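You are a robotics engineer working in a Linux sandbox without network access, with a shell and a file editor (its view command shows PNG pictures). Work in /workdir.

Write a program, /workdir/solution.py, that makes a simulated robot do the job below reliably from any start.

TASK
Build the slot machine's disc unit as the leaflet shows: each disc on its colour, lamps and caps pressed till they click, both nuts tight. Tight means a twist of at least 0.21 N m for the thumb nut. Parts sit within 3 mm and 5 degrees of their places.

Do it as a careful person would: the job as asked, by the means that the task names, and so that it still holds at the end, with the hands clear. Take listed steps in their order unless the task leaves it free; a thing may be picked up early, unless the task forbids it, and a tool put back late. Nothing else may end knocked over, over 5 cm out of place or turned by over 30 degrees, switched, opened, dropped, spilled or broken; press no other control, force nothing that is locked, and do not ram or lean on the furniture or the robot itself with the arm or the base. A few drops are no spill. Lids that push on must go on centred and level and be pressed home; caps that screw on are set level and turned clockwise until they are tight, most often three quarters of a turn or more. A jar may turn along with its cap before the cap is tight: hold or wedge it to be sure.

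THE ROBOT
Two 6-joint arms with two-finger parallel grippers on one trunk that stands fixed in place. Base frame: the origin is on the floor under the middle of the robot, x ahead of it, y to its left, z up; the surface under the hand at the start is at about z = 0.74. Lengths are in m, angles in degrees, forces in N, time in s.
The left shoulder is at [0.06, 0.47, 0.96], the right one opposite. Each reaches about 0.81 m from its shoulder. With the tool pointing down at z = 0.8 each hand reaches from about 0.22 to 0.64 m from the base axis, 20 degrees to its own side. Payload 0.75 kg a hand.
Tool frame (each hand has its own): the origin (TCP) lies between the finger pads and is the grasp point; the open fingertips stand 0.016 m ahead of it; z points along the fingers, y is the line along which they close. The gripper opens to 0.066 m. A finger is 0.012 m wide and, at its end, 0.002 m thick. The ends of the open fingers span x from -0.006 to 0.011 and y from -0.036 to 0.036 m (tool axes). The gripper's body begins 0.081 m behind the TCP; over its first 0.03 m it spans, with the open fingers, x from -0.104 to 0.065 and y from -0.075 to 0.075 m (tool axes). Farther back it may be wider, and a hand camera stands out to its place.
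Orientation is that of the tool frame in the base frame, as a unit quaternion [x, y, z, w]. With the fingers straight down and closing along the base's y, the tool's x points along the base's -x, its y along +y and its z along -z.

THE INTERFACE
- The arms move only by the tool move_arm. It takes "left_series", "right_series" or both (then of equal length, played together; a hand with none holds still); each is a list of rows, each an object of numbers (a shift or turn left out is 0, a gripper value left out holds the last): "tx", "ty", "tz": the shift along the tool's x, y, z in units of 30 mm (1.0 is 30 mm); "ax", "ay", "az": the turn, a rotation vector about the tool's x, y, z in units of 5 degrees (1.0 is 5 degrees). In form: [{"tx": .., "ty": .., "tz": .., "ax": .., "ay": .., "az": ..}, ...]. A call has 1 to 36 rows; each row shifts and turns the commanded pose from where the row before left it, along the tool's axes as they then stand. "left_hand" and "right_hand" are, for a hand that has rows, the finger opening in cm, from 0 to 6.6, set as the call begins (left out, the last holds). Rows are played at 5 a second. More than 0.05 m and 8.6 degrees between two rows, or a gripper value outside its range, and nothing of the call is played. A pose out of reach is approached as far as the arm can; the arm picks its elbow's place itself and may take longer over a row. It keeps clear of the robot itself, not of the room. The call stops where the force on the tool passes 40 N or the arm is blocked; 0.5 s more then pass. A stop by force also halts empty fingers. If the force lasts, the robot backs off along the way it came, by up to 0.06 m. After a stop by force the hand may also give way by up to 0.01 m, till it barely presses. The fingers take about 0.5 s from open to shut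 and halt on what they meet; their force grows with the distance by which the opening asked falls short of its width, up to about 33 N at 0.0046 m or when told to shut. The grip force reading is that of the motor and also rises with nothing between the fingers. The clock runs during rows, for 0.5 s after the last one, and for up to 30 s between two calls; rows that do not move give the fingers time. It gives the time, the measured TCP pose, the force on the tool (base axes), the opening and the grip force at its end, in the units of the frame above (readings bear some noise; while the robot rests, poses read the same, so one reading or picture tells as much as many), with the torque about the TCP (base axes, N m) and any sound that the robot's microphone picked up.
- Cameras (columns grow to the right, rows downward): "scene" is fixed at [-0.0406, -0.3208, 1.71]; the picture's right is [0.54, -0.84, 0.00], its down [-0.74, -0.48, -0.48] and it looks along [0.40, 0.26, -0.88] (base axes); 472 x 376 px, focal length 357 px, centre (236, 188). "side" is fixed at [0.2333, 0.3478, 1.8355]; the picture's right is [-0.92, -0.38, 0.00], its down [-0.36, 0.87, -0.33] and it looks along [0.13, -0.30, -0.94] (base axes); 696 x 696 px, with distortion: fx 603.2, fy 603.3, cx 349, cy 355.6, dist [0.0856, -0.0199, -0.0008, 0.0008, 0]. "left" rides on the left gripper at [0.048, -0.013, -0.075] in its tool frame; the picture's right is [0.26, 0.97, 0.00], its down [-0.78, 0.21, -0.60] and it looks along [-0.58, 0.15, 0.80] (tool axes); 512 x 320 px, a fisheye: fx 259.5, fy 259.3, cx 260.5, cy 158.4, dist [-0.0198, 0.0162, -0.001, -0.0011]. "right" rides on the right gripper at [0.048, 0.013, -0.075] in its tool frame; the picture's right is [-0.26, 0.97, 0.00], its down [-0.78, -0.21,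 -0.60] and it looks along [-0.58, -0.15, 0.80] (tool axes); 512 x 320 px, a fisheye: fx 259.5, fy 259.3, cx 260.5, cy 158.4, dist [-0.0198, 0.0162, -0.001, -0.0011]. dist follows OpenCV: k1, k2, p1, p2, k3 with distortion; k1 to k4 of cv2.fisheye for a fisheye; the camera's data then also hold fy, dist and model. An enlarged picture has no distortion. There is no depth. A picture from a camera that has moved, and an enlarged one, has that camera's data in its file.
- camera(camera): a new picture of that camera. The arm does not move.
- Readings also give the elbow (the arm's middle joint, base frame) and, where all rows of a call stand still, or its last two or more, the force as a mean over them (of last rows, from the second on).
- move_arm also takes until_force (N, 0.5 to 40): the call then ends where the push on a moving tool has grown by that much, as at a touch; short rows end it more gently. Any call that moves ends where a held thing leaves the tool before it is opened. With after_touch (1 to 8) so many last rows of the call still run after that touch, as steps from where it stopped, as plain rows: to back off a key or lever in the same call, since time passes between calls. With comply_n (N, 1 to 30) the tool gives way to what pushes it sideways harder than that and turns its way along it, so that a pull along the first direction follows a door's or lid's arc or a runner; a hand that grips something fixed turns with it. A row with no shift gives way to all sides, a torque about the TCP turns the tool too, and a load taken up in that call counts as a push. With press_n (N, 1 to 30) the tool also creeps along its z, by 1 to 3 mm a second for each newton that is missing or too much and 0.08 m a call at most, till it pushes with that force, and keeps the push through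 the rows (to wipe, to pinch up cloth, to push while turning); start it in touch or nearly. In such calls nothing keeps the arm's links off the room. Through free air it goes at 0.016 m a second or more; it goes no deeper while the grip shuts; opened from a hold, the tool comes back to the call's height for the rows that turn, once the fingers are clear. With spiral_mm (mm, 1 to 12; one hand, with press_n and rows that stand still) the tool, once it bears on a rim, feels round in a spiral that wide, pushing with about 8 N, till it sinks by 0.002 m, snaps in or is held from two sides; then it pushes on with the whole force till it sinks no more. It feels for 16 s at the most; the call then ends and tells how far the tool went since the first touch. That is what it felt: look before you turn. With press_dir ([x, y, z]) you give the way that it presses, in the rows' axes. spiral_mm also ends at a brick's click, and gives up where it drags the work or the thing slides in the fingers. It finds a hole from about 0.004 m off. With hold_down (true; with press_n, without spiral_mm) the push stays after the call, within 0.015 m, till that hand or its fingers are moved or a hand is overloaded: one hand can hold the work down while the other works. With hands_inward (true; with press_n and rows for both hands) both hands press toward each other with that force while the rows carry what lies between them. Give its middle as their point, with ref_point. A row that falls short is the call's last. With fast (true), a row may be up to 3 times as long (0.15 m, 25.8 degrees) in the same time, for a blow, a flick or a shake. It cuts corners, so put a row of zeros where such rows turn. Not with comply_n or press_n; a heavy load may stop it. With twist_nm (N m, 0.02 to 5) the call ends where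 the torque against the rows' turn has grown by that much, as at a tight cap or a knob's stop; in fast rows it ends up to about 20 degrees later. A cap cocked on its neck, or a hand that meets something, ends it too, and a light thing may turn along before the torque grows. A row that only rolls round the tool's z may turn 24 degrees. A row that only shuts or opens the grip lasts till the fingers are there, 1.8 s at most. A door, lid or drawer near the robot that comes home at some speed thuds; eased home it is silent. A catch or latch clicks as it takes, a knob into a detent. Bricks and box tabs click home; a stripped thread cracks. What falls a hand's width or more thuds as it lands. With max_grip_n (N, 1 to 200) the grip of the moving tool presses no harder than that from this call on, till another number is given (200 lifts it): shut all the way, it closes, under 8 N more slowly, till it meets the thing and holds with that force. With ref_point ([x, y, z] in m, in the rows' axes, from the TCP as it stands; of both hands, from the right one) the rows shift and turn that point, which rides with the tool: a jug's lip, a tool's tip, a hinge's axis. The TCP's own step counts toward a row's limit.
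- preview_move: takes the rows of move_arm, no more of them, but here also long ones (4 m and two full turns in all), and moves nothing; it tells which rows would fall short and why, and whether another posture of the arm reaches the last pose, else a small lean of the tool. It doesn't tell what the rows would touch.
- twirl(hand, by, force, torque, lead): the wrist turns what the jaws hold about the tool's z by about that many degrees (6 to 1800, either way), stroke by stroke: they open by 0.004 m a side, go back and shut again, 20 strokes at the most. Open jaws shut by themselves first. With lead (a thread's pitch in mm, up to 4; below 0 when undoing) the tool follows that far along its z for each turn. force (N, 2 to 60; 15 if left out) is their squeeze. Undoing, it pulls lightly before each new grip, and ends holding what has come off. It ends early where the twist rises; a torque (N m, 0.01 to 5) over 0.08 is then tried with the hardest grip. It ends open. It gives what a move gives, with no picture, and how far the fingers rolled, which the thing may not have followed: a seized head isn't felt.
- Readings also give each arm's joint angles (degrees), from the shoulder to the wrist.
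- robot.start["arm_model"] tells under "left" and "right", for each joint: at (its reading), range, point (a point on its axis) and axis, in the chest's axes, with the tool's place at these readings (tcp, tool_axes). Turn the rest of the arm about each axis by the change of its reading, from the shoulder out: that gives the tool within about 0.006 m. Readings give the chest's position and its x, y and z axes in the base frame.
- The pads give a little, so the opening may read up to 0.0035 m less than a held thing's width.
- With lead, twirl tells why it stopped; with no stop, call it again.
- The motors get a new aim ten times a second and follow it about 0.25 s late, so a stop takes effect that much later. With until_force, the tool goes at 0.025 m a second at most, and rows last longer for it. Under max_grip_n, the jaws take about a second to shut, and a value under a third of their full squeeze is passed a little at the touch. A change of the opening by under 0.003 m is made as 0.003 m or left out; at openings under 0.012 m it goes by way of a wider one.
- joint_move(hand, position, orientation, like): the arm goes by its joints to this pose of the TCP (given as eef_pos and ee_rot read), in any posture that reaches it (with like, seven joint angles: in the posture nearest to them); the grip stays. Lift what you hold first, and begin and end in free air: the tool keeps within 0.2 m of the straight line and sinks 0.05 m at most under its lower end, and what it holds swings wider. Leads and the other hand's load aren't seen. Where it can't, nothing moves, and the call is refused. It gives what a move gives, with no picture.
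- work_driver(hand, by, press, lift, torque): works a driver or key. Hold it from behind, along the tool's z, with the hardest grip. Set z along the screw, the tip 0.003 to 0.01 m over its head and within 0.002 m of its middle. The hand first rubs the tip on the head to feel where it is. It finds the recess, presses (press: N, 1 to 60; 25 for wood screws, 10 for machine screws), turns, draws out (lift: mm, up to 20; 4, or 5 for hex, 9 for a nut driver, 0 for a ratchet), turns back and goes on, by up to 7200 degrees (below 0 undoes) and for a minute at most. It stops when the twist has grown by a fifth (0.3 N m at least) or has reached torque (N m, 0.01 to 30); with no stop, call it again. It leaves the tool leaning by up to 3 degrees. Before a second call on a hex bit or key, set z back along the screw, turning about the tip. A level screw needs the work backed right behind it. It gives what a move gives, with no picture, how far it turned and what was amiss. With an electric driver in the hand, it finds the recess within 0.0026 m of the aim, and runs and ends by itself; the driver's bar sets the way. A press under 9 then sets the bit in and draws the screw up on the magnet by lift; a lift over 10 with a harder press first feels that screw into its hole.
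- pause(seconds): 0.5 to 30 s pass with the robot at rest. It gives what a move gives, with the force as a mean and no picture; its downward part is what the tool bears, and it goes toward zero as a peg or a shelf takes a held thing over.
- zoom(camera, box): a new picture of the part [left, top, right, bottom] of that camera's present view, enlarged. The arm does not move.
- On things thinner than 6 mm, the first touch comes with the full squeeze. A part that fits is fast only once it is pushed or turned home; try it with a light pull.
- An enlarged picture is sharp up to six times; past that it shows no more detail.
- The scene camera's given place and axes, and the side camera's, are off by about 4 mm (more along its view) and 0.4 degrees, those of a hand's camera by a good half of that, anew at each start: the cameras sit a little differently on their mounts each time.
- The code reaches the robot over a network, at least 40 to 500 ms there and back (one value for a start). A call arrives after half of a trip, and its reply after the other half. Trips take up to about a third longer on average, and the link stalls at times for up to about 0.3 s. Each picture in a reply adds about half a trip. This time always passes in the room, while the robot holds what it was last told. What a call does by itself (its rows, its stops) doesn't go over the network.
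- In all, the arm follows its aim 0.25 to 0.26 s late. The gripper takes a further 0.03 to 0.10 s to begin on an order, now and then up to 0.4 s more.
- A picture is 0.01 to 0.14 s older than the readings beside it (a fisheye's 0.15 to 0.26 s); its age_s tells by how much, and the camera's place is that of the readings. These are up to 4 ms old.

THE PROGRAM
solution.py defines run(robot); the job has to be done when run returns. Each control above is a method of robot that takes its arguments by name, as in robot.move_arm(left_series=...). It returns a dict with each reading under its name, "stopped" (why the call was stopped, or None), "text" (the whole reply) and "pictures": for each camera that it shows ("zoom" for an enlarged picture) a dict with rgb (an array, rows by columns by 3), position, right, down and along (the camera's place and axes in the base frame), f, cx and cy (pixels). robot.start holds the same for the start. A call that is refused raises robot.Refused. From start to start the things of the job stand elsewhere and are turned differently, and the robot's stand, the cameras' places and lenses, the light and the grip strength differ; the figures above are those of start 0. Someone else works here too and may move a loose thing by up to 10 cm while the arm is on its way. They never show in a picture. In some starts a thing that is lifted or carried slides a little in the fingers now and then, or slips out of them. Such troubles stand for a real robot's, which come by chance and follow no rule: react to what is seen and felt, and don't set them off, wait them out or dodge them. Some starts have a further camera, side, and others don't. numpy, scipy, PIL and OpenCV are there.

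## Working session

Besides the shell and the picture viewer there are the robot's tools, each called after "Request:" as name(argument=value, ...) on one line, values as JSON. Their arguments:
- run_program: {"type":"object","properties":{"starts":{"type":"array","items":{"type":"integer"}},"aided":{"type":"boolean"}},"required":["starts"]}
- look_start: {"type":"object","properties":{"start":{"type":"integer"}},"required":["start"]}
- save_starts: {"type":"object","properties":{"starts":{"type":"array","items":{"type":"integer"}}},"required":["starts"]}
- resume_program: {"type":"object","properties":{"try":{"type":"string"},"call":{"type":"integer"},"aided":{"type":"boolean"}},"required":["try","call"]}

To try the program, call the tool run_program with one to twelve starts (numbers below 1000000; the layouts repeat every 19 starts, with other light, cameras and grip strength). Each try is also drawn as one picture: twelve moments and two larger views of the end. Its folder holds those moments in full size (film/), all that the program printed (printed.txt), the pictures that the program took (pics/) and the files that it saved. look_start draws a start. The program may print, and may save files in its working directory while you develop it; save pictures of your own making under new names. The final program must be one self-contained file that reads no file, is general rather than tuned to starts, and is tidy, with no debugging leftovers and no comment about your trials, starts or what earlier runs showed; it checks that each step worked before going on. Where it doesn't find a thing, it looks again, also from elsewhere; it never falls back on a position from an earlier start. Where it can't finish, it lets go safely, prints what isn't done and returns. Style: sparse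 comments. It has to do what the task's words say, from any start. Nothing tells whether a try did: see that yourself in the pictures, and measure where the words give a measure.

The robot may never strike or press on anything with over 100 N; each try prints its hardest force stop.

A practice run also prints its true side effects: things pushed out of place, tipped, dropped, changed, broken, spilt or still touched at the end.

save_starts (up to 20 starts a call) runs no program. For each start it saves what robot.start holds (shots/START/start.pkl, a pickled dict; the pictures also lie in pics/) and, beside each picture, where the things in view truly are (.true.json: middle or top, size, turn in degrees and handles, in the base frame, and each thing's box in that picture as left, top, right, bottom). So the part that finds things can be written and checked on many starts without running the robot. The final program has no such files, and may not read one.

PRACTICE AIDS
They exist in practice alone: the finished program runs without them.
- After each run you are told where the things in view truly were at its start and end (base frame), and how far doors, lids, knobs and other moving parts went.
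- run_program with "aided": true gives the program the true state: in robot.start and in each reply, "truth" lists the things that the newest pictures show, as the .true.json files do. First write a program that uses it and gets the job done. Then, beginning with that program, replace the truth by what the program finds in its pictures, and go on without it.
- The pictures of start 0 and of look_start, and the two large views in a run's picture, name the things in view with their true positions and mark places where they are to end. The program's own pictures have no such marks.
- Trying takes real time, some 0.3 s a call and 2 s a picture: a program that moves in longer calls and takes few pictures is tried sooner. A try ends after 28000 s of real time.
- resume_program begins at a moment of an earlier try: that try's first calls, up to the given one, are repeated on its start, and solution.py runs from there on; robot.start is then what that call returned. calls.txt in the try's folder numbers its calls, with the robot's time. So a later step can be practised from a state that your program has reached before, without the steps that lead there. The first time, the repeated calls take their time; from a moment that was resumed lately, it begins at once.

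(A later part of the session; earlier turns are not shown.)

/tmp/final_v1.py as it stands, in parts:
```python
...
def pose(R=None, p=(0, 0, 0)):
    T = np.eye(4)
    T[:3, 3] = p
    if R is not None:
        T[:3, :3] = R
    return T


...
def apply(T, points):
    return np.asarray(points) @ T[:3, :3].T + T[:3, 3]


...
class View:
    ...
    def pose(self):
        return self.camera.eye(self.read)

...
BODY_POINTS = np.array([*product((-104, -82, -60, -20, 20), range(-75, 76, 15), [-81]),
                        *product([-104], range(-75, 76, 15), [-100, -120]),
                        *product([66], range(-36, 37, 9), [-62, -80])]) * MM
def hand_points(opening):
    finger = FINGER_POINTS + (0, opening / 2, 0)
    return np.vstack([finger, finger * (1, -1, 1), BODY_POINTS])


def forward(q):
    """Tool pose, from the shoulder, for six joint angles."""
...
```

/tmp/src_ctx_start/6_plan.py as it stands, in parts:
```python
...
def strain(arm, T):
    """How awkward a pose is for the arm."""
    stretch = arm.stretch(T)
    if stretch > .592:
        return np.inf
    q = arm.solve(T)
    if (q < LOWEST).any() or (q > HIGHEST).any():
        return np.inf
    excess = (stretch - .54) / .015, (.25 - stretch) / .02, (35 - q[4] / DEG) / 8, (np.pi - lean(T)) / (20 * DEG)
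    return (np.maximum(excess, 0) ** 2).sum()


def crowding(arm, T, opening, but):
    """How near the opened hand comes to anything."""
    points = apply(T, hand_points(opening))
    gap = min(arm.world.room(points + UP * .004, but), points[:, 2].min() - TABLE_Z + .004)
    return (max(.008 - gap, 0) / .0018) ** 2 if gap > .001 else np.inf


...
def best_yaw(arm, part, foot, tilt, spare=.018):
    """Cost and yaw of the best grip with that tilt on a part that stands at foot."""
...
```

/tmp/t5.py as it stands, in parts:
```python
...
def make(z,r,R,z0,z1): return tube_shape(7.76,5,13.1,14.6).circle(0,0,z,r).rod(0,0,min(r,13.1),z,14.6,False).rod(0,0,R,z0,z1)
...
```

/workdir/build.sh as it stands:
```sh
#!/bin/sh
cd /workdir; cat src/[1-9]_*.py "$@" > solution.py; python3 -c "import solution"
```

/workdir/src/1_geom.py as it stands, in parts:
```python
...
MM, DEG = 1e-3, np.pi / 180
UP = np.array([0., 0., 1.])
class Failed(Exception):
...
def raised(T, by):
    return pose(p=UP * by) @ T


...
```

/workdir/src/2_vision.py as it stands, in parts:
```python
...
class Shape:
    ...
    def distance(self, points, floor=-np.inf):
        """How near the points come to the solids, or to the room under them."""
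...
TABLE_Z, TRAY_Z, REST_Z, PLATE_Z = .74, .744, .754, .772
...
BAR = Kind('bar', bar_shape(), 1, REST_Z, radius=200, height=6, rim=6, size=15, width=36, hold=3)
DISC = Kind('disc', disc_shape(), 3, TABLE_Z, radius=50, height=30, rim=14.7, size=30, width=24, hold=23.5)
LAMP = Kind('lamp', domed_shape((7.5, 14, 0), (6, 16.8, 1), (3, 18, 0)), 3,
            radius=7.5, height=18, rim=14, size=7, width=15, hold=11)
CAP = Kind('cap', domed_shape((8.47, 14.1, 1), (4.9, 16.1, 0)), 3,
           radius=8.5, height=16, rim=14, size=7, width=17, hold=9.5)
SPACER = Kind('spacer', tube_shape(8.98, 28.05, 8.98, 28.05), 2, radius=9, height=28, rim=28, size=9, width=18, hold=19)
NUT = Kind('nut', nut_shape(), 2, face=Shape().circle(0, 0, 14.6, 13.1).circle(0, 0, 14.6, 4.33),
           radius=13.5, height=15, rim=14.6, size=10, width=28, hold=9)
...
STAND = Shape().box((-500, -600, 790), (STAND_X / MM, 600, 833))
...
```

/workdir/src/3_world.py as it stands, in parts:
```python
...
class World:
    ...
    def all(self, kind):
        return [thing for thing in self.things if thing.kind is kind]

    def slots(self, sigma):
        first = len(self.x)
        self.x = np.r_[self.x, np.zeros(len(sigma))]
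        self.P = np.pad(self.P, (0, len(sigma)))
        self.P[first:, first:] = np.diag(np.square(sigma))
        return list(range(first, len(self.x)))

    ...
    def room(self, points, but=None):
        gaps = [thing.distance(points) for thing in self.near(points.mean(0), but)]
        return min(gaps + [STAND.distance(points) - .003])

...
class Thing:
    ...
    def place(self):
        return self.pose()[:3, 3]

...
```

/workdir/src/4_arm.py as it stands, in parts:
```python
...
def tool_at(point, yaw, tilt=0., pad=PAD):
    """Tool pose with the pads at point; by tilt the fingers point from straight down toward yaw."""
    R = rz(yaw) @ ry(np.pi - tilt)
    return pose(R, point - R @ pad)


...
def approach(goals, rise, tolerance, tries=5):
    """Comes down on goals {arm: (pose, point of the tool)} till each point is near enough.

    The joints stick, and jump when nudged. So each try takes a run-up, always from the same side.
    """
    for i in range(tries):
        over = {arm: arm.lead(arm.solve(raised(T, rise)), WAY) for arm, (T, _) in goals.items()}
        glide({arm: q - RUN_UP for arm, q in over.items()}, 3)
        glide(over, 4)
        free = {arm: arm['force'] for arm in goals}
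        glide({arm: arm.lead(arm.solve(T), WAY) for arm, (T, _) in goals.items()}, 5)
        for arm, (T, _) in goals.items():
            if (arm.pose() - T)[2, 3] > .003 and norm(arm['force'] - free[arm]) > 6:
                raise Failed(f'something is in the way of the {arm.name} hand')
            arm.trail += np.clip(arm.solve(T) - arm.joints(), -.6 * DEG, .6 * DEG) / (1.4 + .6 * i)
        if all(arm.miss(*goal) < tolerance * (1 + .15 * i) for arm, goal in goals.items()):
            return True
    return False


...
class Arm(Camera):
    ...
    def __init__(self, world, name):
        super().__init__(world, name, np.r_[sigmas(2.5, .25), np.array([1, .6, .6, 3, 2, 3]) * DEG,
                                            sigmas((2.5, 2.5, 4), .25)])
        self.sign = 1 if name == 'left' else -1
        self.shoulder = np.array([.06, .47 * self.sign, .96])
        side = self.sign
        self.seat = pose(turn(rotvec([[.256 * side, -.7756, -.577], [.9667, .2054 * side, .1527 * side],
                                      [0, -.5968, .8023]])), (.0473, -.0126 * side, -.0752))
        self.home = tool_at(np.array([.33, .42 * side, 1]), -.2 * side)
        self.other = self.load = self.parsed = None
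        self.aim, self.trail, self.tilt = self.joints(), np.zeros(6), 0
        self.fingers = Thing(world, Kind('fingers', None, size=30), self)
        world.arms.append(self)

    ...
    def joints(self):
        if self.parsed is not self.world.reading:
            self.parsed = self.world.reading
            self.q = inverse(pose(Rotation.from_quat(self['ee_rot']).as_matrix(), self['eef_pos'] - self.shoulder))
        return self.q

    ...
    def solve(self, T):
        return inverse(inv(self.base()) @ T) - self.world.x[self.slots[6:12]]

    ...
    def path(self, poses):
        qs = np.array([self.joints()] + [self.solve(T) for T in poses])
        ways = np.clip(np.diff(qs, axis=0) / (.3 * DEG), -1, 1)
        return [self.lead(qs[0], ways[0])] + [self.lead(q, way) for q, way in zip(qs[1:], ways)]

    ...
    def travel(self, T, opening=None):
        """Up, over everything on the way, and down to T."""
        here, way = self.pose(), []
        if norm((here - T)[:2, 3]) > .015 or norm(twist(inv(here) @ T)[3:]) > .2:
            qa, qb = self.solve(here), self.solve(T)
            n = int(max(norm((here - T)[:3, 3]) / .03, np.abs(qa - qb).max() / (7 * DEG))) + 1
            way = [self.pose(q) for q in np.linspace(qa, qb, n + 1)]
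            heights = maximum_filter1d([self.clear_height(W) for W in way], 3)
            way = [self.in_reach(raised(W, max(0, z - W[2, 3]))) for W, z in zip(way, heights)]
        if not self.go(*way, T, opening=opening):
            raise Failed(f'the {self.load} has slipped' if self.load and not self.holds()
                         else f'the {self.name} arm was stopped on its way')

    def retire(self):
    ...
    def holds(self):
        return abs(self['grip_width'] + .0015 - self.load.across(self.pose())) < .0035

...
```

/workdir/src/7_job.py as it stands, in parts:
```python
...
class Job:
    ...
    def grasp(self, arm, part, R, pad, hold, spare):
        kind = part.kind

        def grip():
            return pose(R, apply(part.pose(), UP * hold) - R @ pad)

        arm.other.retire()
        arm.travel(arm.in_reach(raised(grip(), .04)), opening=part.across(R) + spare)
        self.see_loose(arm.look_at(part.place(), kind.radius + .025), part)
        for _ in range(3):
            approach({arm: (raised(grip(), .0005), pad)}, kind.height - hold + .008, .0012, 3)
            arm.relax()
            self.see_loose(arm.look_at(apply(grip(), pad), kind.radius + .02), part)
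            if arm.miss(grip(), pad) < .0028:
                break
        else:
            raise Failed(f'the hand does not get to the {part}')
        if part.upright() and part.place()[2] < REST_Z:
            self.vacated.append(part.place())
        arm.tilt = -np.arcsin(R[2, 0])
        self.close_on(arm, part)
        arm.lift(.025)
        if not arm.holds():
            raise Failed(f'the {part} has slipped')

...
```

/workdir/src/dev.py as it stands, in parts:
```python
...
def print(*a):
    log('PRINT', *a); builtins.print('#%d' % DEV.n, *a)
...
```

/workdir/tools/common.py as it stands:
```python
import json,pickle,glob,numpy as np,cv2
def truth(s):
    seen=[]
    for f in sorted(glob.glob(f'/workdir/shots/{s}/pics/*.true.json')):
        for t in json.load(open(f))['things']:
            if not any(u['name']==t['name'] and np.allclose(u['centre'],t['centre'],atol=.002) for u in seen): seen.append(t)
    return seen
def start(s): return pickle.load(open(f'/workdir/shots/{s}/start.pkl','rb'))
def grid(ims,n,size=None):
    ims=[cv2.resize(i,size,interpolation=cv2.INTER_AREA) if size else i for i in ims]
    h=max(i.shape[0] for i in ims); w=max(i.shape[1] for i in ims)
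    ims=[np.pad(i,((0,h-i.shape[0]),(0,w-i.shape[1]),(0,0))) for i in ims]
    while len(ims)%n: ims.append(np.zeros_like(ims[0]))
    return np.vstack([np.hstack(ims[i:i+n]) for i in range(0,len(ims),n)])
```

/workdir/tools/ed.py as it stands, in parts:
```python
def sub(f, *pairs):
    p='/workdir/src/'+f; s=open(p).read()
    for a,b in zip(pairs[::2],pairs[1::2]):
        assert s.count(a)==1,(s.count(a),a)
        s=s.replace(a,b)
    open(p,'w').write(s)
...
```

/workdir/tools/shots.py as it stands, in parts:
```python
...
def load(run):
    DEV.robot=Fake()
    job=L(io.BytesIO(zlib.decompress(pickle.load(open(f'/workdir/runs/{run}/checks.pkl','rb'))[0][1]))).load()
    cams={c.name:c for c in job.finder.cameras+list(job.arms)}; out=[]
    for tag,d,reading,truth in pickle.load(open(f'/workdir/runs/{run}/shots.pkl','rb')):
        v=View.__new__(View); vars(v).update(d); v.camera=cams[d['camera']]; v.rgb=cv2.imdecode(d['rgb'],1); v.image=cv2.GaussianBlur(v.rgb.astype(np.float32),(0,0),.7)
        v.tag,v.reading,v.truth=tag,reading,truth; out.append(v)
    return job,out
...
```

```bash
cd /workdir && cat > /tmp/a3.py <<'E'
import pickle,numpy as np
src=open('/tmp/final_v1.py').read()
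exec(src)
P=pickle.load(open('runs/038_start1022/previews.pkl','rb'))
np.set_printoptions(precision=4,suppress=True,linewidth=200)
def sd(points):
    d=np.c_[points[:,0]-.18,points[:,2]-.833, .79-points[:,2]]
    return np.where(d.max(1)<0,d.max(1),norm(d.clip(0),axis=1)).min()
import re
for i,(s,q,t) in enumerate(P):
    T=pose(p=(.06,.47*s,.96))@forward(np.array(q))
    ds=[sd(apply(T,hand_points(o)[:-len(BODY_POINTS)])) for o in (.066,.046,.04)]
    if i<2 or ('short' in t and ds[0]>-.002) or ('short' not in t and ds[0]<.002):
        print(i,'short' in t,np.array(ds),T[:3,3],re.findall('short by ([\d.]+)',t))
E
python3 /tmp/a3.py; cat runs/038_start1022/printed.txt; cat runs/038_start1022/log.txt | tail -8 | cut -c1-500
```

```text
0 True [-0.0009  0.0038  0.0052] [ 0.2035 -0.3244  0.8062] ['0.005']
1 True [-0.0026  0.0021  0.0035] [ 0.2005 -0.3218  0.7649] ['0.017']
31 True [0.0018 0.0053 0.0067] [ 0.2226 -0.19    0.8102] ['0.009']
43 True [0.0015 0.0019 0.0021] [ 0.2169 -0.1115  0.8095] ['0.007']
56 True [0.0009 0.0073 0.0092] [ 0.2133 -0.2863  0.812 ] ['0.004']
68 False [0.0016 0.0103 0.0131] [ 0.2365 -0.1457  0.7634] []
83 True [0.0012 0.0091 0.0119] [ 0.2317 -0.3218  0.812 ] ['0.006']
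86 True [0.0043 0.0064 0.0072] [ 0.237  -0.4502  0.8118] ['0.012']
106 True [-0.0012  0.0072  0.0101] [ 0.2269 -0.2775  0.8099] ['0.01']
107 True [0.0405 0.0405 0.0405] [ 0.1869 -0.5422  0.8911] ['0.009']
157 True [0.0012 0.011  0.014 ] [ 0.2295 -0.3622  0.8118] ['0.004']
171 True [0.001  0.0102 0.013 ] [ 0.2258 -0.4495  0.8091] ['0.004']
178 False [0.0016 0.0097 0.0121] [ 0.2274 -0.4005  0.7626] []
323 False [0.0015 0.0086 0.0112] [ 0.2592 -0.4054  0.767 ] []
330 True [0.0022 0.0076 0.0092] [ 0.2071 -0.128   0.7668] ['0.004']
348 False [0.0016 0.007  0.0086] [ 0.2208 -0.1019  0.767 ] []
350 False [-0.0018  0.0062  0.0091] [ 0.2539 -0.5155  0.767 ] []
389 True [-0.0007  0.0045  0.006 ] [ 0.2064 -0.14    0.7669] ['0.011']
414 False [-0.0003  0.0058  0.0077] [ 0.2285 -0.3256  0.7652] []
419 False [-0.0011  0.0069  0.0096] [ 0.2441 -0.2778  0.7666] []
463 False [0.0011 0.0097 0.0122] [ 0.2339 -0.4813  0.7639] []
470 False [-0.0007  0.0073  0.01  ] [ 0.2419 -0.3955  0.7669] []
489 False [0.0003 0.0046 0.0059] [ 0.2279 -0.1002  0.766 ] []
501 True [-0.0006  0.0091  0.012 ] [ 0.2284 -0.1894  0.8119] ['0.007']
522 True [0.0151 0.0164 0.0167] [ 0.2285 -0.5041  0.8119] ['0.016']
564 True [0.0405 0.0405 0.0405] [ 0.1899 -0.419   0.8911] ['0.01']
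609 False [-0.0021  0.0048  0.0074] [ 0.2489 -0.1686  0.7668] []
626 True [0.0035 0.011  0.0128] [ 0.2344 -0.0912  0.8095] ['0.007']
736 True [0.0404 0.0404 0.0404] [ 0.1939 -0.5111  0.8906] ['0.008']
847 False [-0.0002  0.0042  0.0056] [ 0.2146 -0.3173  0.8108] []
849 False [-0.0009  0.0051  0.0069] [ 0.2094 -0.1377  0.8112] []
869 True [-0.0002  0.0094  0.0124] [ 0.2266 -0.4738  0.8094] ['0.017']
896 True [-0.0011  0.0057  0.0068] [ 0.2286 -0.1877  0.8091] ['0.012']
929 True [-0.0011  0.0075  0.01  ] [0.2241 0.0942 0.8104] ['0.005']
931 False [-0.0002  0.0078  0.0103] [0.2323 0.1024 0.767 ] []
975 True [-0.0007  0.0089  0.0118] [0.2566 0.2628 0.767 ] ['0.003']
1041 True [-0.0004  0.0067  0.0094] [0.2307 0.4408 0.812 ] ['0.016']
1043 False [-0.0006  0.0082  0.0108] [0.2434 0.3507 0.7656] []
1053 False [-0.0005  0.0082  0.0108] [0.2297 0.3613 0.7627] []
1122 True [-0.0007  0.0077  0.0107] [0.2494 0.1729 0.767 ] ['0.004']
1133 False [-0.0048  0.0022  0.0051] [0.2385 0.1499 0.7666] []
1168 False [0.0007 0.0032 0.0037] [0.2336 0.3593 0.8118] []
#2 right hand would fall short: row 12 (row 12: the arm would meet the robot's body; short by 0.005 m and 3.0 degrees; no clear posture reaches the last pose from here; it does with the tool turned by [-12.0, 6.0, 6.0] degrees about the base axes)
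#2 right hand would fall short: row 12 (row 12: the arm would meet the robot's body; short by 0.017 m and 8.0 degrees; no clear posture reaches the last pose from here; it does with the tool turned by [-12.0, 6.0, 6.0] degrees about the base axes)
#2 t4  PRINT right hand would fall short: row 12 (row 12: the arm would meet the robot's body; short by 0.005 m and 3.0 degrees; no clear posture reaches the last pose from here; it does with the tool turned by [-12.0, 6.0, 6.0] degrees about the base axes)
#2 t4  PRINT right hand would fall short: row 12 (row 12: the arm would meet the robot's body; short by 0.017 m and 8.0 degrees; no clear posture reaches the last pose from here; it does with the tool turned by [-12.0, 6.0, 6.0] degrees about the base axes)
#3 t501  ODD move_arm {'right hand out of reach, approached as far as the arm can': "row 26 (row 26: the arm would meet the robot's body; short by 0.015 m and 0.0 degrees)"}
#3 t501  ODD out of reach
#5 t502  REFUSED joint_move it found no way there; nothing moved
#5 t502  cpu 3.7574055380000004/tmp/a3.py:14: SyntaxWarning: invalid escape sequence '\d'
  print(i,'short' in t,np.array(ds),T[:3,3],re.findall('short by ([\d.]+)',t))
```

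```bash
cd /workdir && cat tools/plan.py; cat src/3_world.py | sed -n 1,130p
```

```text
import sys, time; sys.path[:0]=['/workdir/tools','/workdir']
from common import *
import solution as S
from solution import *
class Fake:
    class Refused(Exception): pass
    def __init__(s, start): s.start = start
NAMES={'disc chassis':CHASSIS,'window bar':BAR,'fruit disc':DISC,'lamp':LAMP,'hub cap':CAP,'spacer':SPACER,'thumb nut':NUT}
def make(s):
    job=Job(Fake(start(s)))
    for t in truth(s):
        k=NAMES.get(t['name'])
        if not k: continue
        th=[m for m in job.finder.missing if m.kind is k][0]
        th.reset(pose(rz(t['yaw']*DEG),(*t['centre'][:2],k.ground)),sigmas(1,.1))
        job.finder.missing.remove(th); job.world.things.append(th)
    job.rest.reset(job.bar.pose(),sigmas(1,.1)); job.world.things.append(job.rest)
    for seat,c in zip(job.seats[3:6],COLOURS): seat.colour=c
    return job
if __name__=='__main__':
  for s in map(int,sys.argv[1:]):
    job=make(s); out=[]
    if job.finder.missing: print(s,'missing',*map(str,job.finder.missing))
    def pick(arm,part,tilt):
        out.append('%s%+.0f(%.0f)'%(arm.name[0],tilt/DEG,best_yaw(arm,part,part.place(),tilt)[0])); arm.load=part; arm.tilt=tilt
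        if part.place()[2]<REST_Z: job.vacated.append(part.place())
    def set_down(arm,spot):
        out.append('>%.2f,%.2f,%.0f>'%(spot[0],spot[1],spot[2]*1e3-740)); arm.load.reset(pose(p=spot),sigmas(1,.1)); arm.load=None
    job.pick,job.set_down=pick,set_down
    t0=time.process_time(); worst=0
    for seat in job.seats:
        t1=time.process_time()
        out.append(' |'+seat.kind.name[:2]+' ')
        try:
            if seat.kind is BAR:
                bar=job.bar; flip=np.pi*(bar.pose()[:3,0]@job.chassis.pose()[:3,0]<0)
                if apply(bar.pose(),[(.185,0,0),(-.185,0,0)])[:,0].min()<STAND_X+.052:
                    for arm in job.arms:
                        c,G=job.bar_grip(arm,0,[bar.pose()],24); out.append('shift%s[%.0f,%.0f](%.0f)'%(arm.name[0],G[0,2]/DEG,G[1,2]/DEG,c))
                    bar.reset(bar.pose()@pose(p=(0,.024*np.sign(bar.pose()[0,1]),0)),sigmas(1,.1))
                for arm in job.arms:
                    c,G=job.bar_grip(arm,BAR_GRIP_X,(bar.pose(),job.bar_on_studs(BAR_SEAT,flip)),15); out.append('%s[%.0f,%.0f](%.0f)'%(arm.name[0],G[0,2]/DEG,G[1,2]/DEG,c))
                bar.reset(inv(job.chassis.pose())@job.bar_on_studs(BAR_SEAT,flip),sigmas(1,.1),job.chassis)
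            else:
                arm=job.fetch(seat); seat.part=arm.load; arm.load=None
                foot=job.point(seat.x,seat.y,seat.z)
                out.append('(%.0f)'%(best_span(arm,foot,arm.tilt) if seat.kind is NUT else best_yaw(arm,seat.part,foot,arm.tilt,.012))[0])
                seat.part.reset(pose(p=np.array([seat.x,seat.y,seat.z])*MM),sigmas(1,.1),job.chassis)
        except Exception as e: out.append('FAIL '+repr(e))
        worst=max(worst,time.process_time()-t1)
    print(s,'cpu %.1f/%.1f'%(time.process_time()-t0,worst),''.join(out))
# ---------------------------------------------------------------- what is where

class World:
    """The robot's latest readings and a Kalman filter over arms, cameras and things."""

    def __init__(self, robot):
        self.robot, self.reading = robot, robot.start
        self.x, self.P = np.zeros(0), np.zeros((0, 0))
        self.arms, self.things, self.clicks = [], [], 0

    def do(self, control, **arguments):
        reply = getattr(self.robot, control)(**arguments)
        self.clicks += any(word in str(reply.get('heard')) for word in ('snap', 'click'))
        if 'left_eef_pos' in reply:
            self.reading = reply
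        return reply

    def all(self, kind):
        return [thing for thing in self.things if thing.kind is kind]

    def slots(self, sigma):
        first = len(self.x)
        self.x = np.r_[self.x, np.zeros(len(sigma))]
        self.P = np.pad(self.P, (0, len(sigma)))
        self.P[first:, first:] = np.diag(np.square(sigma))
        return list(range(first, len(self.x)))

    def loosen(self, slots, sigma):
        self.P[slots, slots] += np.square(sigma)

    def sensitivity(self, function, slots):
        """The pose that function gives, and how it changes with the filter's state."""
        T = function()
        H, back = np.zeros((6, len(self.x))), inv(T)
        for i in set(slots):
            self.x[i] += 1e-6
            D = back @ function()
            self.x[i] -= 1e-6
            H[:, i] = D[(0, 1, 2, 2, 0, 1), (3, 3, 3, 1, 2, 0)] / 1e-6
        return T, H

    def near(self, point, but):
        return [thing for thing in self.things
                if thing is not but and norm((thing.place() - point)[:2]) < thing.kind.radius + .15]

    def room(self, points, but=None):
        gaps = [thing.distance(points) for thing in self.near(points.mean(0), but)]
        return min(gaps + [STAND.distance(points) - .003])

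    def blocker(self, view, but=None):
        eye = view.pose()
        others = [(t.kind.shape, inv(t.pose()) @ eye) for t in self.things if t is not but]

        def blocked(points):
            hidden = view.camera.hides(points)
            for shape, T in others:
                hidden |= shape.hides(T[:3, 3], apply(T, points), .25)
            return hidden
        return blocked

    def match(self, view, thing, doubt=None, blocked=True):
        """Fits a thing to a picture; doubt is how far it may have moved unseen."""
        M0, H = self.sensitivity(lambda: inv(view.pose()) @ thing.pose(), view.camera.slots + thing.chain())
        A = adjoint(inv(M0))
        slop = A @ spread(*view.camera.slop) @ A.T * (1 if view.dist is None else 30)
        shape = thing.kind.face if thing.kind.face and thing.upright() else thing.kind.shape
        P = visible_edges(view, shape, M0, None)[0]
        if len(P) < 12:
            return SimpleNamespace(score=0, count=0, total=0)
        sight = P.mean(0) - inv(M0)[:3, 3]
        slop[:3, :3] += np.outer(sight, sight) * (.2 * norm(sight) / view.f[0] / thing.kind.size) ** 2
        doubt = np.zeros(6) if doubt is None else doubt
        unseen = H[:, thing.slots] * doubt
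        S = H @ self.P @ H.T + slop + unseen @ unseen.T
        at = view.project(apply(M0, P))
        J = np.stack([view.project(apply(M0 @ move(e * 1e-6), P)) - at for e in np.eye(6)], -1) / 1e-6
        root = np.linalg.cholesky(S)
        shift = norm(J.mean(0) @ root, 2)
        # A shift is found by search; other large changes of the outline get guesses of their own.
        _, size, ways = np.linalg.svd((J - J.mean(0)).reshape(-1, 6) @ root / np.sqrt(len(P)), False)
        guesses = [np.zeros(6)] + [sign * root @ way for way in ways[size > 3][:3] for sign in (1.2, -1.2)]
        search = min(3.5 * shift, 110) if shift > 2 else 0
        hidden = self.blocker(view, thing) if blocked else None
        best = None
        for guess in guesses:
            fit = fit_outline(view, shape, M0, S, hidden, search, guess)
            if best is None or fit.score * fit.count > best.score * best.count:
                best = fit
            if best.score > .85 and best.count > 40:
                break
        vars(best).update(view=view, thing=thing, M0=M0, H=H, S=S, slop=slop, doubt=doubt)
        return best

    def accept(self, fit):
        self.loosen(fit.thing.slots, fit.doubt)
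        gain = self.P @ fit.H.T @ inv(fit.S)
        wanted = fit.x - fit.slop @ np.linalg.solve(fit.S, fit.x)
        self.x += gain @ fit.x
        for _ in range(2):
            self.x += gain @ (wanted - twist(inv(fit.view.pose() @ fit.M0) @ fit.thing.pose()))
        self.P -= gain @ (fit.S - fit.cov) @ gain.T
        self.P = (self.P + self.P.T) / 2
        for thing in self.things + [fit.thing]:
            thing.fold()

    def see(self, view, thing, *doubts, score=.6, count=25, blocked=True):
        """Whether the thing is found, with one doubt after another; None if too little of it is in view."""
        for doubt in doubts or [None]:
            fit = self.match(view, thing, doubt, blocked)
            if sound(fit, score, count):
                self.accept(fit)
                return True
            if fit.total < count or sound(fit, score, 0):
                return None
        return False


class Thing:
    """A rigid thing that stands in the room, or rides on a parent: a hand or the chassis."""

    def __init__(self, world, kind, parent=None, colour=None):
        self.world, self.kind, self.T, self.parent, self.colour = world, kind, pose(), parent, colour
        self.slots = world.slots(sigmas(.05, .02))

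    def __str__(self):
        return f'{self.colour} {self.kind.name}' if self.colour else self.kind.name

    def local(self):
        return self.T @ move(self.world.x[self.slots])
```

```bash
cd /workdir && cat runs/036_start1019/printed.txt; ls runs/036_start1019 runs/036_start1019/pics | head -30; ls runs/036_start1019/pics | grep -v zoom | grep png | tr '\n' ' '
```

```text
Trouble: the chassis is not where it was
Trouble: the chassis is not where it was
Trouble: the chassis is not where it was
Nut tightened with 0.33 N m.
Trouble: the nut has slipped
Nut tightened with 0.33 N m.
The disc unit is built.
runs/036_start1019:
calls.txt
film
film.png
pics
printed.txt
solution.py

runs/036_start1019/pics:
000_left.json
000_left.png
000_right.json
000_right.png
000_scene.json
000_scene.png
000_side.json
000_side.png
003_zoom.json
003_zoom.png
004_zoom.json
004_zoom.png
007_zoom.json
007_zoom.png
009_zoom.json
009_zoom.png
012_zoom.json
012_zoom.png
014_zoom.json
014_zoom.png
018_zoom.json
000_left.png 000_right.png 000_scene.png 000_side.png 029_left.png 035_right.png 048_left.png 230_left.png 266_left.png 298_left.png 843_right.png 
```

```bash
cd /workdir && cat > /tmp/e1.py <<'E'
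import sys; sys.path.insert(0,'tools')
from ed import *
sub('src/4_arm.py',
"""                raise Failed(f'something is in the way of the {arm.name} hand')""",
"""                arm.balk(T, f'something is in the way of the {arm.name} hand')""",
"""        self.aim, self.trail, self.tilt = self.joints(), np.zeros(6), 0
""",
"""        self.aim, self.trail, self.tilt, self.shunned = self.joints(), np.zeros(6), 0, []
""",
"""            raise Failed(f'the {self.load} has slipped' if self.load and not self.holds()
                         else f'the {self.name} arm was stopped on its way')
""",
"""            if self.load and not self.holds():
                raise Failed(f'the {self.load} has slipped')
            self.balk(T, f'the {self.name} arm was stopped on its way')

    def balk(self, T, why):
        self.shunned.append(T)
        raise Failed(why)
""")
sub('src/6_plan.py',
'''    """How awkward a pose is for the arm."""''',
'''    """How awkward a pose is for the arm; it counts against a pose that the arm has balked near it."""''',
"""    return (np.maximum(excess, 0) ** 2).sum()
""",
"""    balks = sum(norm((S - T)[:3, 3]) < .08 and norm((S - T)[:3, :3]) < .75 for S in arm.shunned)
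    return (np.maximum(excess, 0) ** 2).sum() + 20 * balks
""",
"""    points = apply(T, hand_points(opening))
    gap = min(arm.world.room(points + UP * .004, but), points[:, 2].min() - TABLE_Z + .004)
""",
"""    points, as_read = (apply(raised(pose, .004), hand_points(opening)) for pose in (T, forward(arm.solve(T))))
    gap = min(arm.world.room(points, but), points[:, 2].min() - TABLE_Z, STAND.distance(as_read + arm.shoulder) - .002)
""".replace('raised(pose,','raised(P,').replace('for pose in','for P in'),
'''    """How near the opened hand comes to anything."""''',
'''    """How near the opened hand comes to anything; by its own readings, too, it must clear the robot's stand."""''')
sub('src/7_job.py',
"""            raise Failed(f'the hand does not get to the {part}')""",
"""            arm.balk(grip(), f'the hand does not get to the {part}')""")
E
python3 /tmp/e1.py && ./build.sh && sed -e 's/^def make(s):/def make(s):\n    rng=np.random.default_rng(s); s=s%19/' -e 's/^    return job/    for arm in job.arms: job.world.x[arm.slots[:12]]=rng.normal(size=12)*np.sqrt(np.diag(job.world.P))[arm.slots[:12]]\n    return job/' tools/plan.py > tools/plan2.py && nproc && (seq 0 75 | xargs -P 4 -n 19 python3 tools/plan2.py > /tmp/plan2.txt; grep -c . /tmp/plan2.txt; grep -E "FAIL|inf" /tmp/plan2.txt | cut -c1-700; grep -E "^(15|34|53|72) " /tmp/plan2.txt | sed 's/.*|ba/|ba/')
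```

```text
Traceback (most recent call last):
  File "/tmp/e1.py", line 3, in <module>
    sub('src/4_arm.py',
    ~~~^^^^^^^^^^^^^^^^
  File "/workdir/tools/ed.py", line 2, in sub
    p='/workdir/src/'+f; s=open(p).read()
                           ~~~~^^^
FileNotFoundError: [Errno 2] No such file or directory: '/workdir/src/src/4_arm.py'
```

```bash
cd /workdir && cat tools/v.py; ls runs/036_start1019/pics | grep png | awk -F_ '$1>190 && $1<345' | tr '\n' ' '; python3 tools/v.py 400 036_start1019:229,230,265,266,297,298
```

```text
import sys; sys.path[:0]=['/workdir/tools']
from common import *
ims=[]
for a in sys.argv[2:]:
    run,ns=a.split(':')
    for n in ns.split(','):
        im=cv2.imread(f'/workdir/runs/{run}/v{int(n):04d}.jpg'); s=int(sys.argv[1])/max(im.shape[:2])
        im=cv2.resize(im,None,fx=s,fy=s,interpolation=cv2.INTER_AREA); cv2.putText(im,run[9:]+':'+n,(4,14),0,.5,(0,255,255),1); ims.append(im)
cv2.imwrite('/tmp/v.png',grid(ims,min(len(ims),1400//int(sys.argv[1]))))
193_zoom.png 200_zoom.png 209_zoom.png 211_zoom.png 223_zoom.png 229_zoom.png 230_left.png 233_zoom.png 237_zoom.png 244_zoom.png 245_zoom.png 247_zoom.png 259_zoom.png 265_zoom.png 266_left.png 269_zoom.png 273_zoom.png 280_zoom.png 281_zoom.png 283_zoom.png 291_zoom.png 297_zoom.png 298_left.png 301_zoom.png 309_zoom.png 315_zoom.png 316_zoom.png 319_zoom.png 327_zoom.png 332_zoom.png 337_zoom.png 341_zoom.png [ WARN:0@0.008] global loadsave.cpp:275 findDecoder imread_('/workdir/runs/036_start1019/v0229.jpg'): can't open/read file: check file path/integrity
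Traceback (most recent call last):
  File "/workdir/tools/v.py", line 7, in <module>
    im=cv2.imread(f'/workdir/runs/{run}/v{int(n):04d}.jpg'); s=int(sys.argv[1])/max(im.shape[:2])
                                                                                    ^^^^^^^^
AttributeError: 'NoneType' object has no attribute 'shape'
```

```bash
cd /workdir && sed -i "s#'src/#'#" /tmp/e1.py && python3 /tmp/e1.py && ./build.sh && sed -e 's/^def make(s):/def make(s):\n    rng=np.random.default_rng(s); s=s%19/' -e 's/^    return job/    for arm in job.arms: job.world.x[arm.slots[:12]]=rng.normal(size=12)*np.sqrt(np.diag(job.world.P))[arm.slots[:12]]\n    return job/' tools/plan.py > tools/plan2.py && nproc && (seq 0 75 | xargs -P 4 -n 19 python3 tools/plan2.py > /tmp/plan2.txt; grep -c . /tmp/plan2.txt; grep -E "FAIL|inf" /tmp/plan2.txt | cut -c1-700; grep -E "^(15|34|53|72) " /tmp/plan2.txt | sed 's/.*|ba/|ba/')
```

```text
2
76
14 cpu 11.3/4.5  |la r+35(4)(5) |la r+15(1)(1) |la r+5(0)(0) |di l+0(0)(0) |di l-10(1)(1) |di l+15(1)(1) |ca r+40(5)(7) |ca r+20(2)(1) |ca r+0(0)(0) |sp r-10(0)>0.22,-0.03,20>l+0(2)(2) |sp r+0(0)(2) |ba shiftl[0,-15](2)shiftr[10,-23](inf)l[0,-9](1)r[-0,-9](1) |nu r+0(0)>0.26,0.02,0>l+0(2)(5) |nu r+0(0)(5)
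15 cpu 14.5/5.2  |la r+20(3)(1) |la r-5(0)(1) |la r-5(0)(1) |di l+5(0)(0) |di l+25(3)(2) |di l+45(6)(13) |ca r+25(3)(2) |ca r-5(0)(1) |ca r-10(0)(0) |sp r+35(5)(8) |sp r-10(1)(2) |ba shiftl[0,0](0)shiftr[-0,0](0)l[0,0](0)r[-0,-9](1) |nu r-35(19)>0.35,-0.33,4>r+40(5)(50) |nu FAIL Failed('no grip brings the nut to its place')
50 cpu 14.4/3.9  |la r+30(3)(2) |la r+5(0)(0) |la r+0(0)(0) |di l+0(0)(0) |di l+20(2)(2) |di l+40(4)(10) |ca r+30(3)(4) |ca r+10(2)(0) |ca r-5(0)(0) |sp r+0(0)>0.25,-0.03,20>l+0(0)(2) |sp r-10(0)(2) |ba shiftl[0,0](0)shiftr[-0,0](0)l[0,9](1)r[10,-12](3) |nu r-15(1)>0.29,-0.04,0>l+0(2)(5) |nu FAIL Failed('no grip brings the nut to its place')
|ba shiftl[10,0](0)shiftr[-0,0](0)l[0,0](0)r[-0,-6](0) |nu r-25(5)>0.29,-0.04,0>l+5(1)(7) |nu r-15(12)(13)
|ba shiftl[0,0](0)shiftr[-0,0](0)l[0,0](0)r[-0,-9](1) |nu r-35(19)>0.35,-0.33,4>r+40(5)(50) |nu FAIL Failed('no grip brings the nut to its place')
|ba shiftl[10,-3](0)shiftr[-0,0](0)l[0,0](0)r[-0,-6](0) |nu r-25(5)>0.29,-0.04,0>l+0(3)(5) |nu r-15(15)(13)
|ba shiftl[0,0](0)shiftr[-0,0](0)l[0,0](0)r[-0,-6](0) |nu r-15(12)>0.29,-0.04,0>l+0(3)(5) |nu r-25(6)(20)
```

```bash
cd /workdir && cat > tools/p.py <<'E'
import sys, glob; sys.path[:0]=['/workdir/tools']
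from common import *
ims=[]
for a in sys.argv[2:]:
    run,ns=a.split(':')
    for n in ns.split(','):
        im=cv2.imread(glob.glob(f'/workdir/runs/{run}/pics/{int(n):03d}_*.png')[0]); s=int(sys.argv[1])/max(im.shape[:2])
        im=cv2.resize(im,None,fx=s,fy=s,interpolation=cv2.INTER_AREA); cv2.putText(im,run[9:]+':'+n,(4,14),0,.5,(0,255,255),1)
        ims.append(cv2.copyMakeBorder(im,0,int(sys.argv[1])-im.shape[0],0,int(sys.argv[1])-im.shape[1],0))
cv2.imwrite('/tmp/v.png',grid(ims,min(len(ims),1600//int(sys.argv[1]))))
E
python3 tools/p.py 390 036_start1019:229,230,233,265,297,327,332,337
```

```text
(no output)
```

View /tmp/v.png

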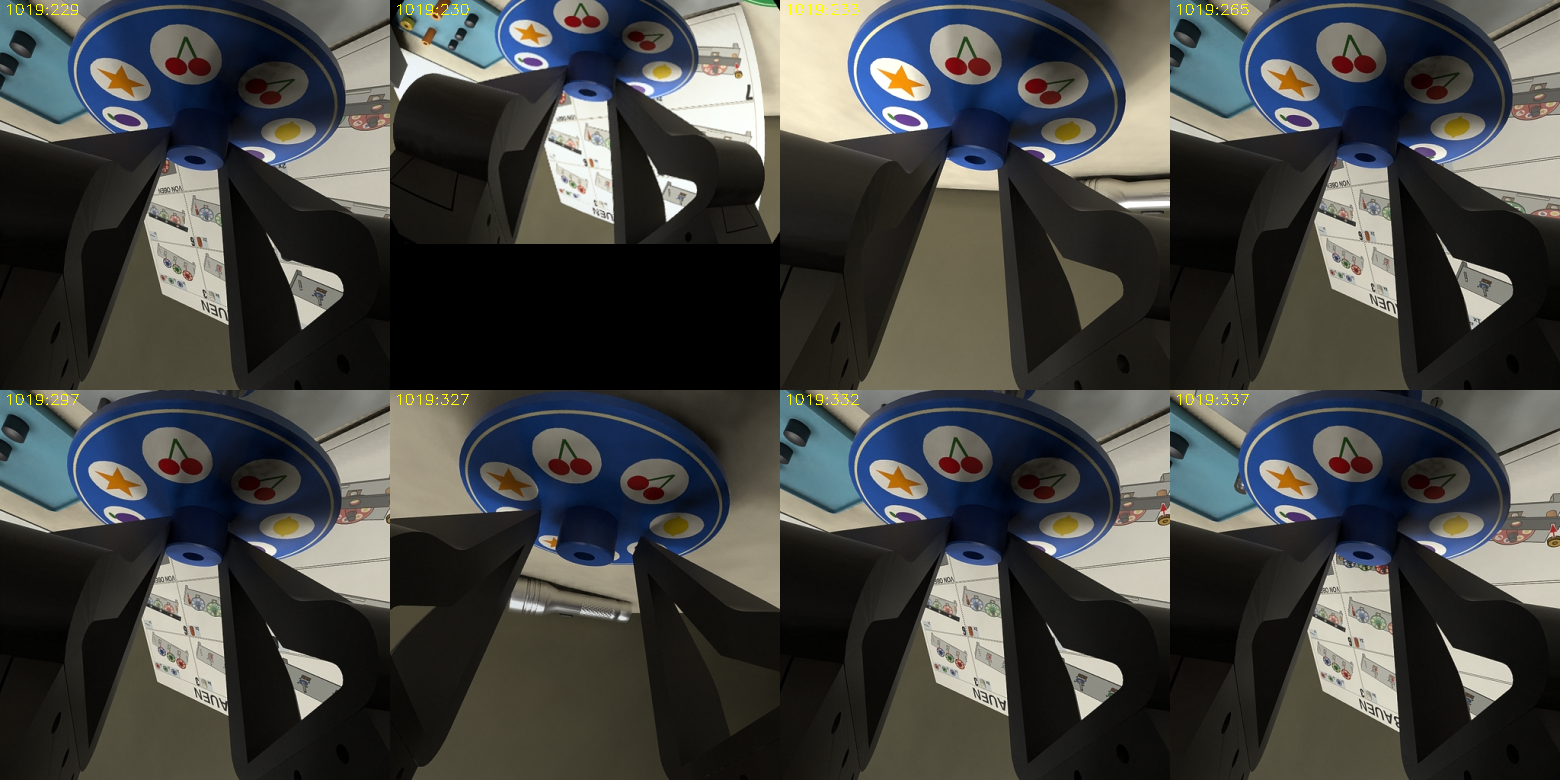

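```bash
cd /workdir && cat > /tmp/a4.py <<'E'
import sys; sys.path[:0]=['/workdir/tools','/workdir']
from plan2 import *
np.set_printoptions(precision=1,suppress=True,linewidth=200)
for s in (15,50,34):
    job=make(s); arm=job.arms[1]
    for t in list(job.world.things):
        if t.kind in (LAMP,CAP,SPACER,DISC,BAR): job.world.things.remove(t)
    print(s,job.world.x[arm.slots[:3]]*1e3,job.world.x[arm.slots[6:12]]/DEG)
    for nut in job.world.all(NUT):
        p=nut.place(); print(' nut',p*1e3)
        for tilt in np.arange(-50,30,5)*DEG:
            c,y=best_yaw(arm,nut,p,tilt)
            T=tool_at(p+UP*NUT.hold,0,tilt)
            N=pose(p=arm.shoulder)@forward(arm.solve(T))
            print('   %3.0f best %.0f yaw %.0f | yaw0: strain %.0f'%(tilt/DEG,c,y/DEG,strain(arm,T)),(N-T)[:3,3]*1e3,'gaps %.1f %.1f'%tuple(STAND.distance(apply(raised(X,.004),hand_points(.046)))*1e3 for X in (T,N)),arm.solve(T)/DEG) if p[0]<.215 and tilt<0 else None
E
python3 /tmp/a4.py
```

```text
15 [0.5 0.5 0.8] [ 0.6 -0.1 -0.9 -4.7  0.4  2.1]
 nut [ 199. -321.  744.]
   -50 best inf yaw -58 | yaw0: strain 6 [-3.5  7.9 -0.2] gaps 12.5 7.0 [ 25.   36.8 122.7  25.4  69.2   8.1]
   -45 best 17 yaw -13 | yaw0: strain 5 [-3.9  7.2 -0.4] gaps 12.4 6.7 [ 25.9  33.4 125.8  25.1  64.5   9. ]
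   -40 best 18 yaw -13 | yaw0: strain 4 [-4.2  6.3 -0.6] gaps 12.4 6.4 [ 27.1  30.1 128.9  24.8  59.7  10.1]
   -35 best 19 yaw -13 | yaw0: strain 3 [-4.5  5.4 -0.9] gaps 12.5 6.1 [ 28.4  26.8 132.   24.4  54.8  11.4]
   -30 best inf yaw -58 | yaw0: strain 2 [-4.8  4.3 -1.2] gaps 12.6 5.9 [ 29.9  23.7 135.1  23.8  49.8  13. ]
   -25 best 14 yaw 2 | yaw0: strain 2 [-5.1  3.  -1.5] gaps 12.7 5.8 [ 31.6  20.7 138.2  23.   44.7  15.1]
   -20 best 6 yaw 2 | yaw0: strain 1 [-5.4  1.6 -1.8] gaps 12.2 5.2 [ 33.7  17.8 141.3  21.8  39.5  17.8]
   -15 best inf yaw -58 | yaw0: strain 1 [-5.5  0.1 -2.2] gaps 6.6 0.0 [ 36.   15.2 144.2  19.9  34.3  21.5]
   -10 best inf yaw -58 | yaw0: strain 2 [-5.7 -1.6 -2.5] gaps 1.1 0.0 [ 38.7  12.8 147.2  17.   29.   26.5]
    -5 best inf yaw -58 | yaw0: strain 4 [-5.7 -3.4 -2.9] gaps 0.0 0.0 [ 41.7  10.9 149.9  12.1  23.8  33.8]
 nut [ 196. -425.  744.]
   -50 best inf yaw -87 | yaw0: strain 6 [-4.9  9.6 -0.4] gaps 9.5 2.6 [  7.3  34.5 130.2  11.4  65.6   0.9]
   -45 best 20 yaw 3 | yaw0: strain 5 [-5.2  8.9 -0.5] gaps 9.4 2.4 [  7.7  30.9 133.5  11.4  61.    1.1]
   -40 best 19 yaw 3 | yaw0: strain 4 [-5.4  8.1 -0.7] gaps 9.4 2.2 [  8.1  27.3 136.8  11.4  56.2   1.5]
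   -35 best inf yaw -87 | yaw0: strain 3 [-5.6  7.3 -0.8] gaps 9.5 2.1 [  8.6  23.8 140.2  11.3  51.4   1.9]
   -30 best inf yaw -87 | yaw0: strain 2 [-5.8  6.3 -1. ] gaps 9.6 2.0 [  9.2  20.4 143.6  11.3  46.4   2.5]
   -25 best inf yaw -87 | yaw0: strain 2 [-6.   5.1 -1.2] gaps 9.7 2.0 [ 10.   17.  147.   11.1  41.3   3.2]
   -20 best inf yaw -87 | yaw0: strain 4 [-6.2  3.9 -1.4] gaps 2.8 0.0 [ 10.8  13.8 150.5  10.9  36.    4.2]
   -15 best inf yaw -87 | yaw0: strain 7 [-6.4  2.4 -1.6] gaps 0.0 0.0 [ 11.9  10.8 154.   10.4  30.6   5.6]
   -10 best inf yaw -87 | yaw0: strain 14 [-6.5  0.9 -1.8] gaps 0.0 0.0 [ 13.2   8.  157.4   9.5  24.9   7.6]
    -5 best inf yaw -72 | yaw0: strain 23 [-6.7 -0.9 -1.9] gaps 0.0 0.0 [ 14.7   5.5 160.9   7.7  19.   10.9]
50 [-1.4  0.  -6.7] [-0.2 -0.7 -0.4 -1.3 -6.1 -2.4]
 nut [ 227. -309.  744.]
 nut [ 203. -411.  744.]
   -50 best inf yaw -83 | yaw0: strain 6 [-16.4   3.7  22.9] gaps 16.5 0.0 [ 11.   34.3 127.6  10.5  75.    5.8]
   -45 best inf yaw -83 | yaw0: strain 5 [-17.9   3.5  21.7] gaps 16.4 0.0 [ 11.5  30.7 130.8  10.5  70.4   6.1]
   -40 best inf yaw -83 | yaw0: strain 4 [-19.3   3.1  20.3] gaps 16.4 0.0 [ 12.   27.1 134.1  10.4  65.7   6.6]
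   -35 best inf yaw -83 | yaw0: strain 3 [-20.6   2.7  18.8] gaps 16.5 0.0 [ 12.6  23.6 137.4  10.4  60.9   7.1]
   -30 best inf yaw -83 | yaw0: strain 2 [-21.8   2.1  17.2] gaps 16.6 0.0 [ 13.3  20.1 140.7  10.3  56.    7.8]
   -25 best inf yaw -83 | yaw0: strain 2 [-22.8   1.5  15.5] gaps 16.7 0.0 [ 14.1  16.7 144.1  10.1  51.    8.6]
   -20 best inf yaw -83 | yaw0: strain 2 [-23.6   0.7  13.7] gaps 11.8 0.0 [ 15.2  13.5 147.5   9.8  45.8   9.8]
   -15 best inf yaw -83 | yaw0: strain 4 [-24.3  -0.3  11.9] gaps 4.2 0.0 [ 16.4  10.3 150.9   9.3  40.5  11.3]
   -10 best inf yaw -83 | yaw0: strain 8 [-24.7  -1.6  10. ] gaps 0.0 0.0 [ 17.9   7.4 154.4   8.4  35.   13.6]
    -5 best inf yaw -83 | yaw0: strain 14 [-24.8  -3.4   8. ] gaps 0.0 0.0 [ 19.6   4.8 157.8   6.5  29.3  17. ]
34 [-0.3 -1.8 -2.2] [ 0.9 -0.5  0.4  0.1 -1.1  3.1]
 nut [ 199. -321.  744.]
   -50 best inf yaw -58 | yaw0: strain 6 [1.2 0.2 4. ] gaps 12.5 13.0 [ 25.7  36.6 121.1  21.3  71.5   7. ]
   -45 best 12 yaw -13 | yaw0: strain 5 [1.1 0.2 3.8] gaps 12.4 12.7 [ 26.6  33.2 124.2  21.   66.8   7.8]
   -40 best 11 yaw -13 | yaw0: strain 4 [0.9 0.2 3.7] gaps 12.4 12.4 [ 27.7  29.9 127.3  20.7  62.    8.9]
   -35 best 9 yaw -13 | yaw0: strain 3 [0.8 0.2 3.5] gaps 12.5 12.2 [ 29.   26.6 130.3  20.2  57.2  10.2]
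   -30 best 8 yaw -13 | yaw0: strain 2 [0.7 0.2 3.3] gaps 12.6 12.1 [ 30.5  23.4 133.4  19.6  52.2  11.9]
   -25 best 7 yaw -13 | yaw0: strain 2 [0.6 0.2 3.1] gaps 12.7 12.1 [ 32.3  20.3 136.5  18.8  47.2  14. ]
   -20 best 2 yaw 2 | yaw0: strain 1 [0.5 0.1 2.9] gaps 12.2 11.9 [ 34.3  17.5 139.5  17.6  42.   16.6]
   -15 best 12 yaw 2 | yaw0: strain 1 [0.5 0.  2.6] gaps 6.6 6.2 [ 36.6  14.8 142.5  15.8  36.8  20.2]
   -10 best inf yaw -58 | yaw0: strain 1 [ 0.6 -0.2  2.4] gaps 1.1 0.6 [ 39.3  12.4 145.4  12.9  31.6  25.2]
    -5 best inf yaw -58 | yaw0: strain 3 [ 0.8 -0.5  2.1] gaps 0.0 0.0 [ 42.3  10.4 148.1   8.3  26.4  32.3]
 nut [ 196. -425.  744.]
   -50 best inf yaw -87 | yaw0: strain 6 [-0.1  0.4  3.7] gaps 9.5 8.7 [  8.1  34.3 128.8   7.5  67.9  -0.6]
   -45 best 8 yaw 3 | yaw0: strain 5 [-0.2  0.4  3.6] gaps 9.4 8.4 [  8.5  30.7 132.    7.5  63.2  -0.3]
   -40 best 7 yaw 3 | yaw0: strain 4 [-0.4  0.5  3.5] gaps 9.4 8.2 [  8.9  27.1 135.3   7.5  58.5   0.1]
   -35 best 7 yaw 3 | yaw0: strain 3 [-0.5  0.5  3.3] gaps 9.5 8.0 [  9.4  23.6 138.6   7.5  53.7   0.5]
   -30 best 6 yaw 3 | yaw0: strain 2 [-0.6  0.5  3.1] gaps 9.6 7.9 [ 10.   20.1 142.    7.5  48.8   1. ]
   -25 best 6 yaw 3 | yaw0: strain 2 [-0.7  0.5  2.9] gaps 9.7 7.9 [ 10.8  16.7 145.4   7.4  43.7   1.7]
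   -20 best 16 yaw 3 | yaw0: strain 4 [-0.8  0.5  2.7] gaps 2.8 4.9 [ 11.7  13.5 148.9   7.3  38.6   2.7]
   -15 best inf yaw -87 | yaw0: strain 7 [-0.8  0.5  2.5] gaps 0.0 0.0 [ 12.8  10.4 152.3   6.9  33.2   4. ]
   -10 best inf yaw -87 | yaw0: strain 12 [-0.9  0.5  2.3] gaps 0.0 0.0 [ 14.1   7.5 155.8   6.2  27.6   5.9]
    -5 best inf yaw -87 | yaw0: strain 21 [-0.9  0.4  2.1] gaps 0.0 0.0 [ 15.7   4.9 159.3   4.6  21.8   8.9]
```

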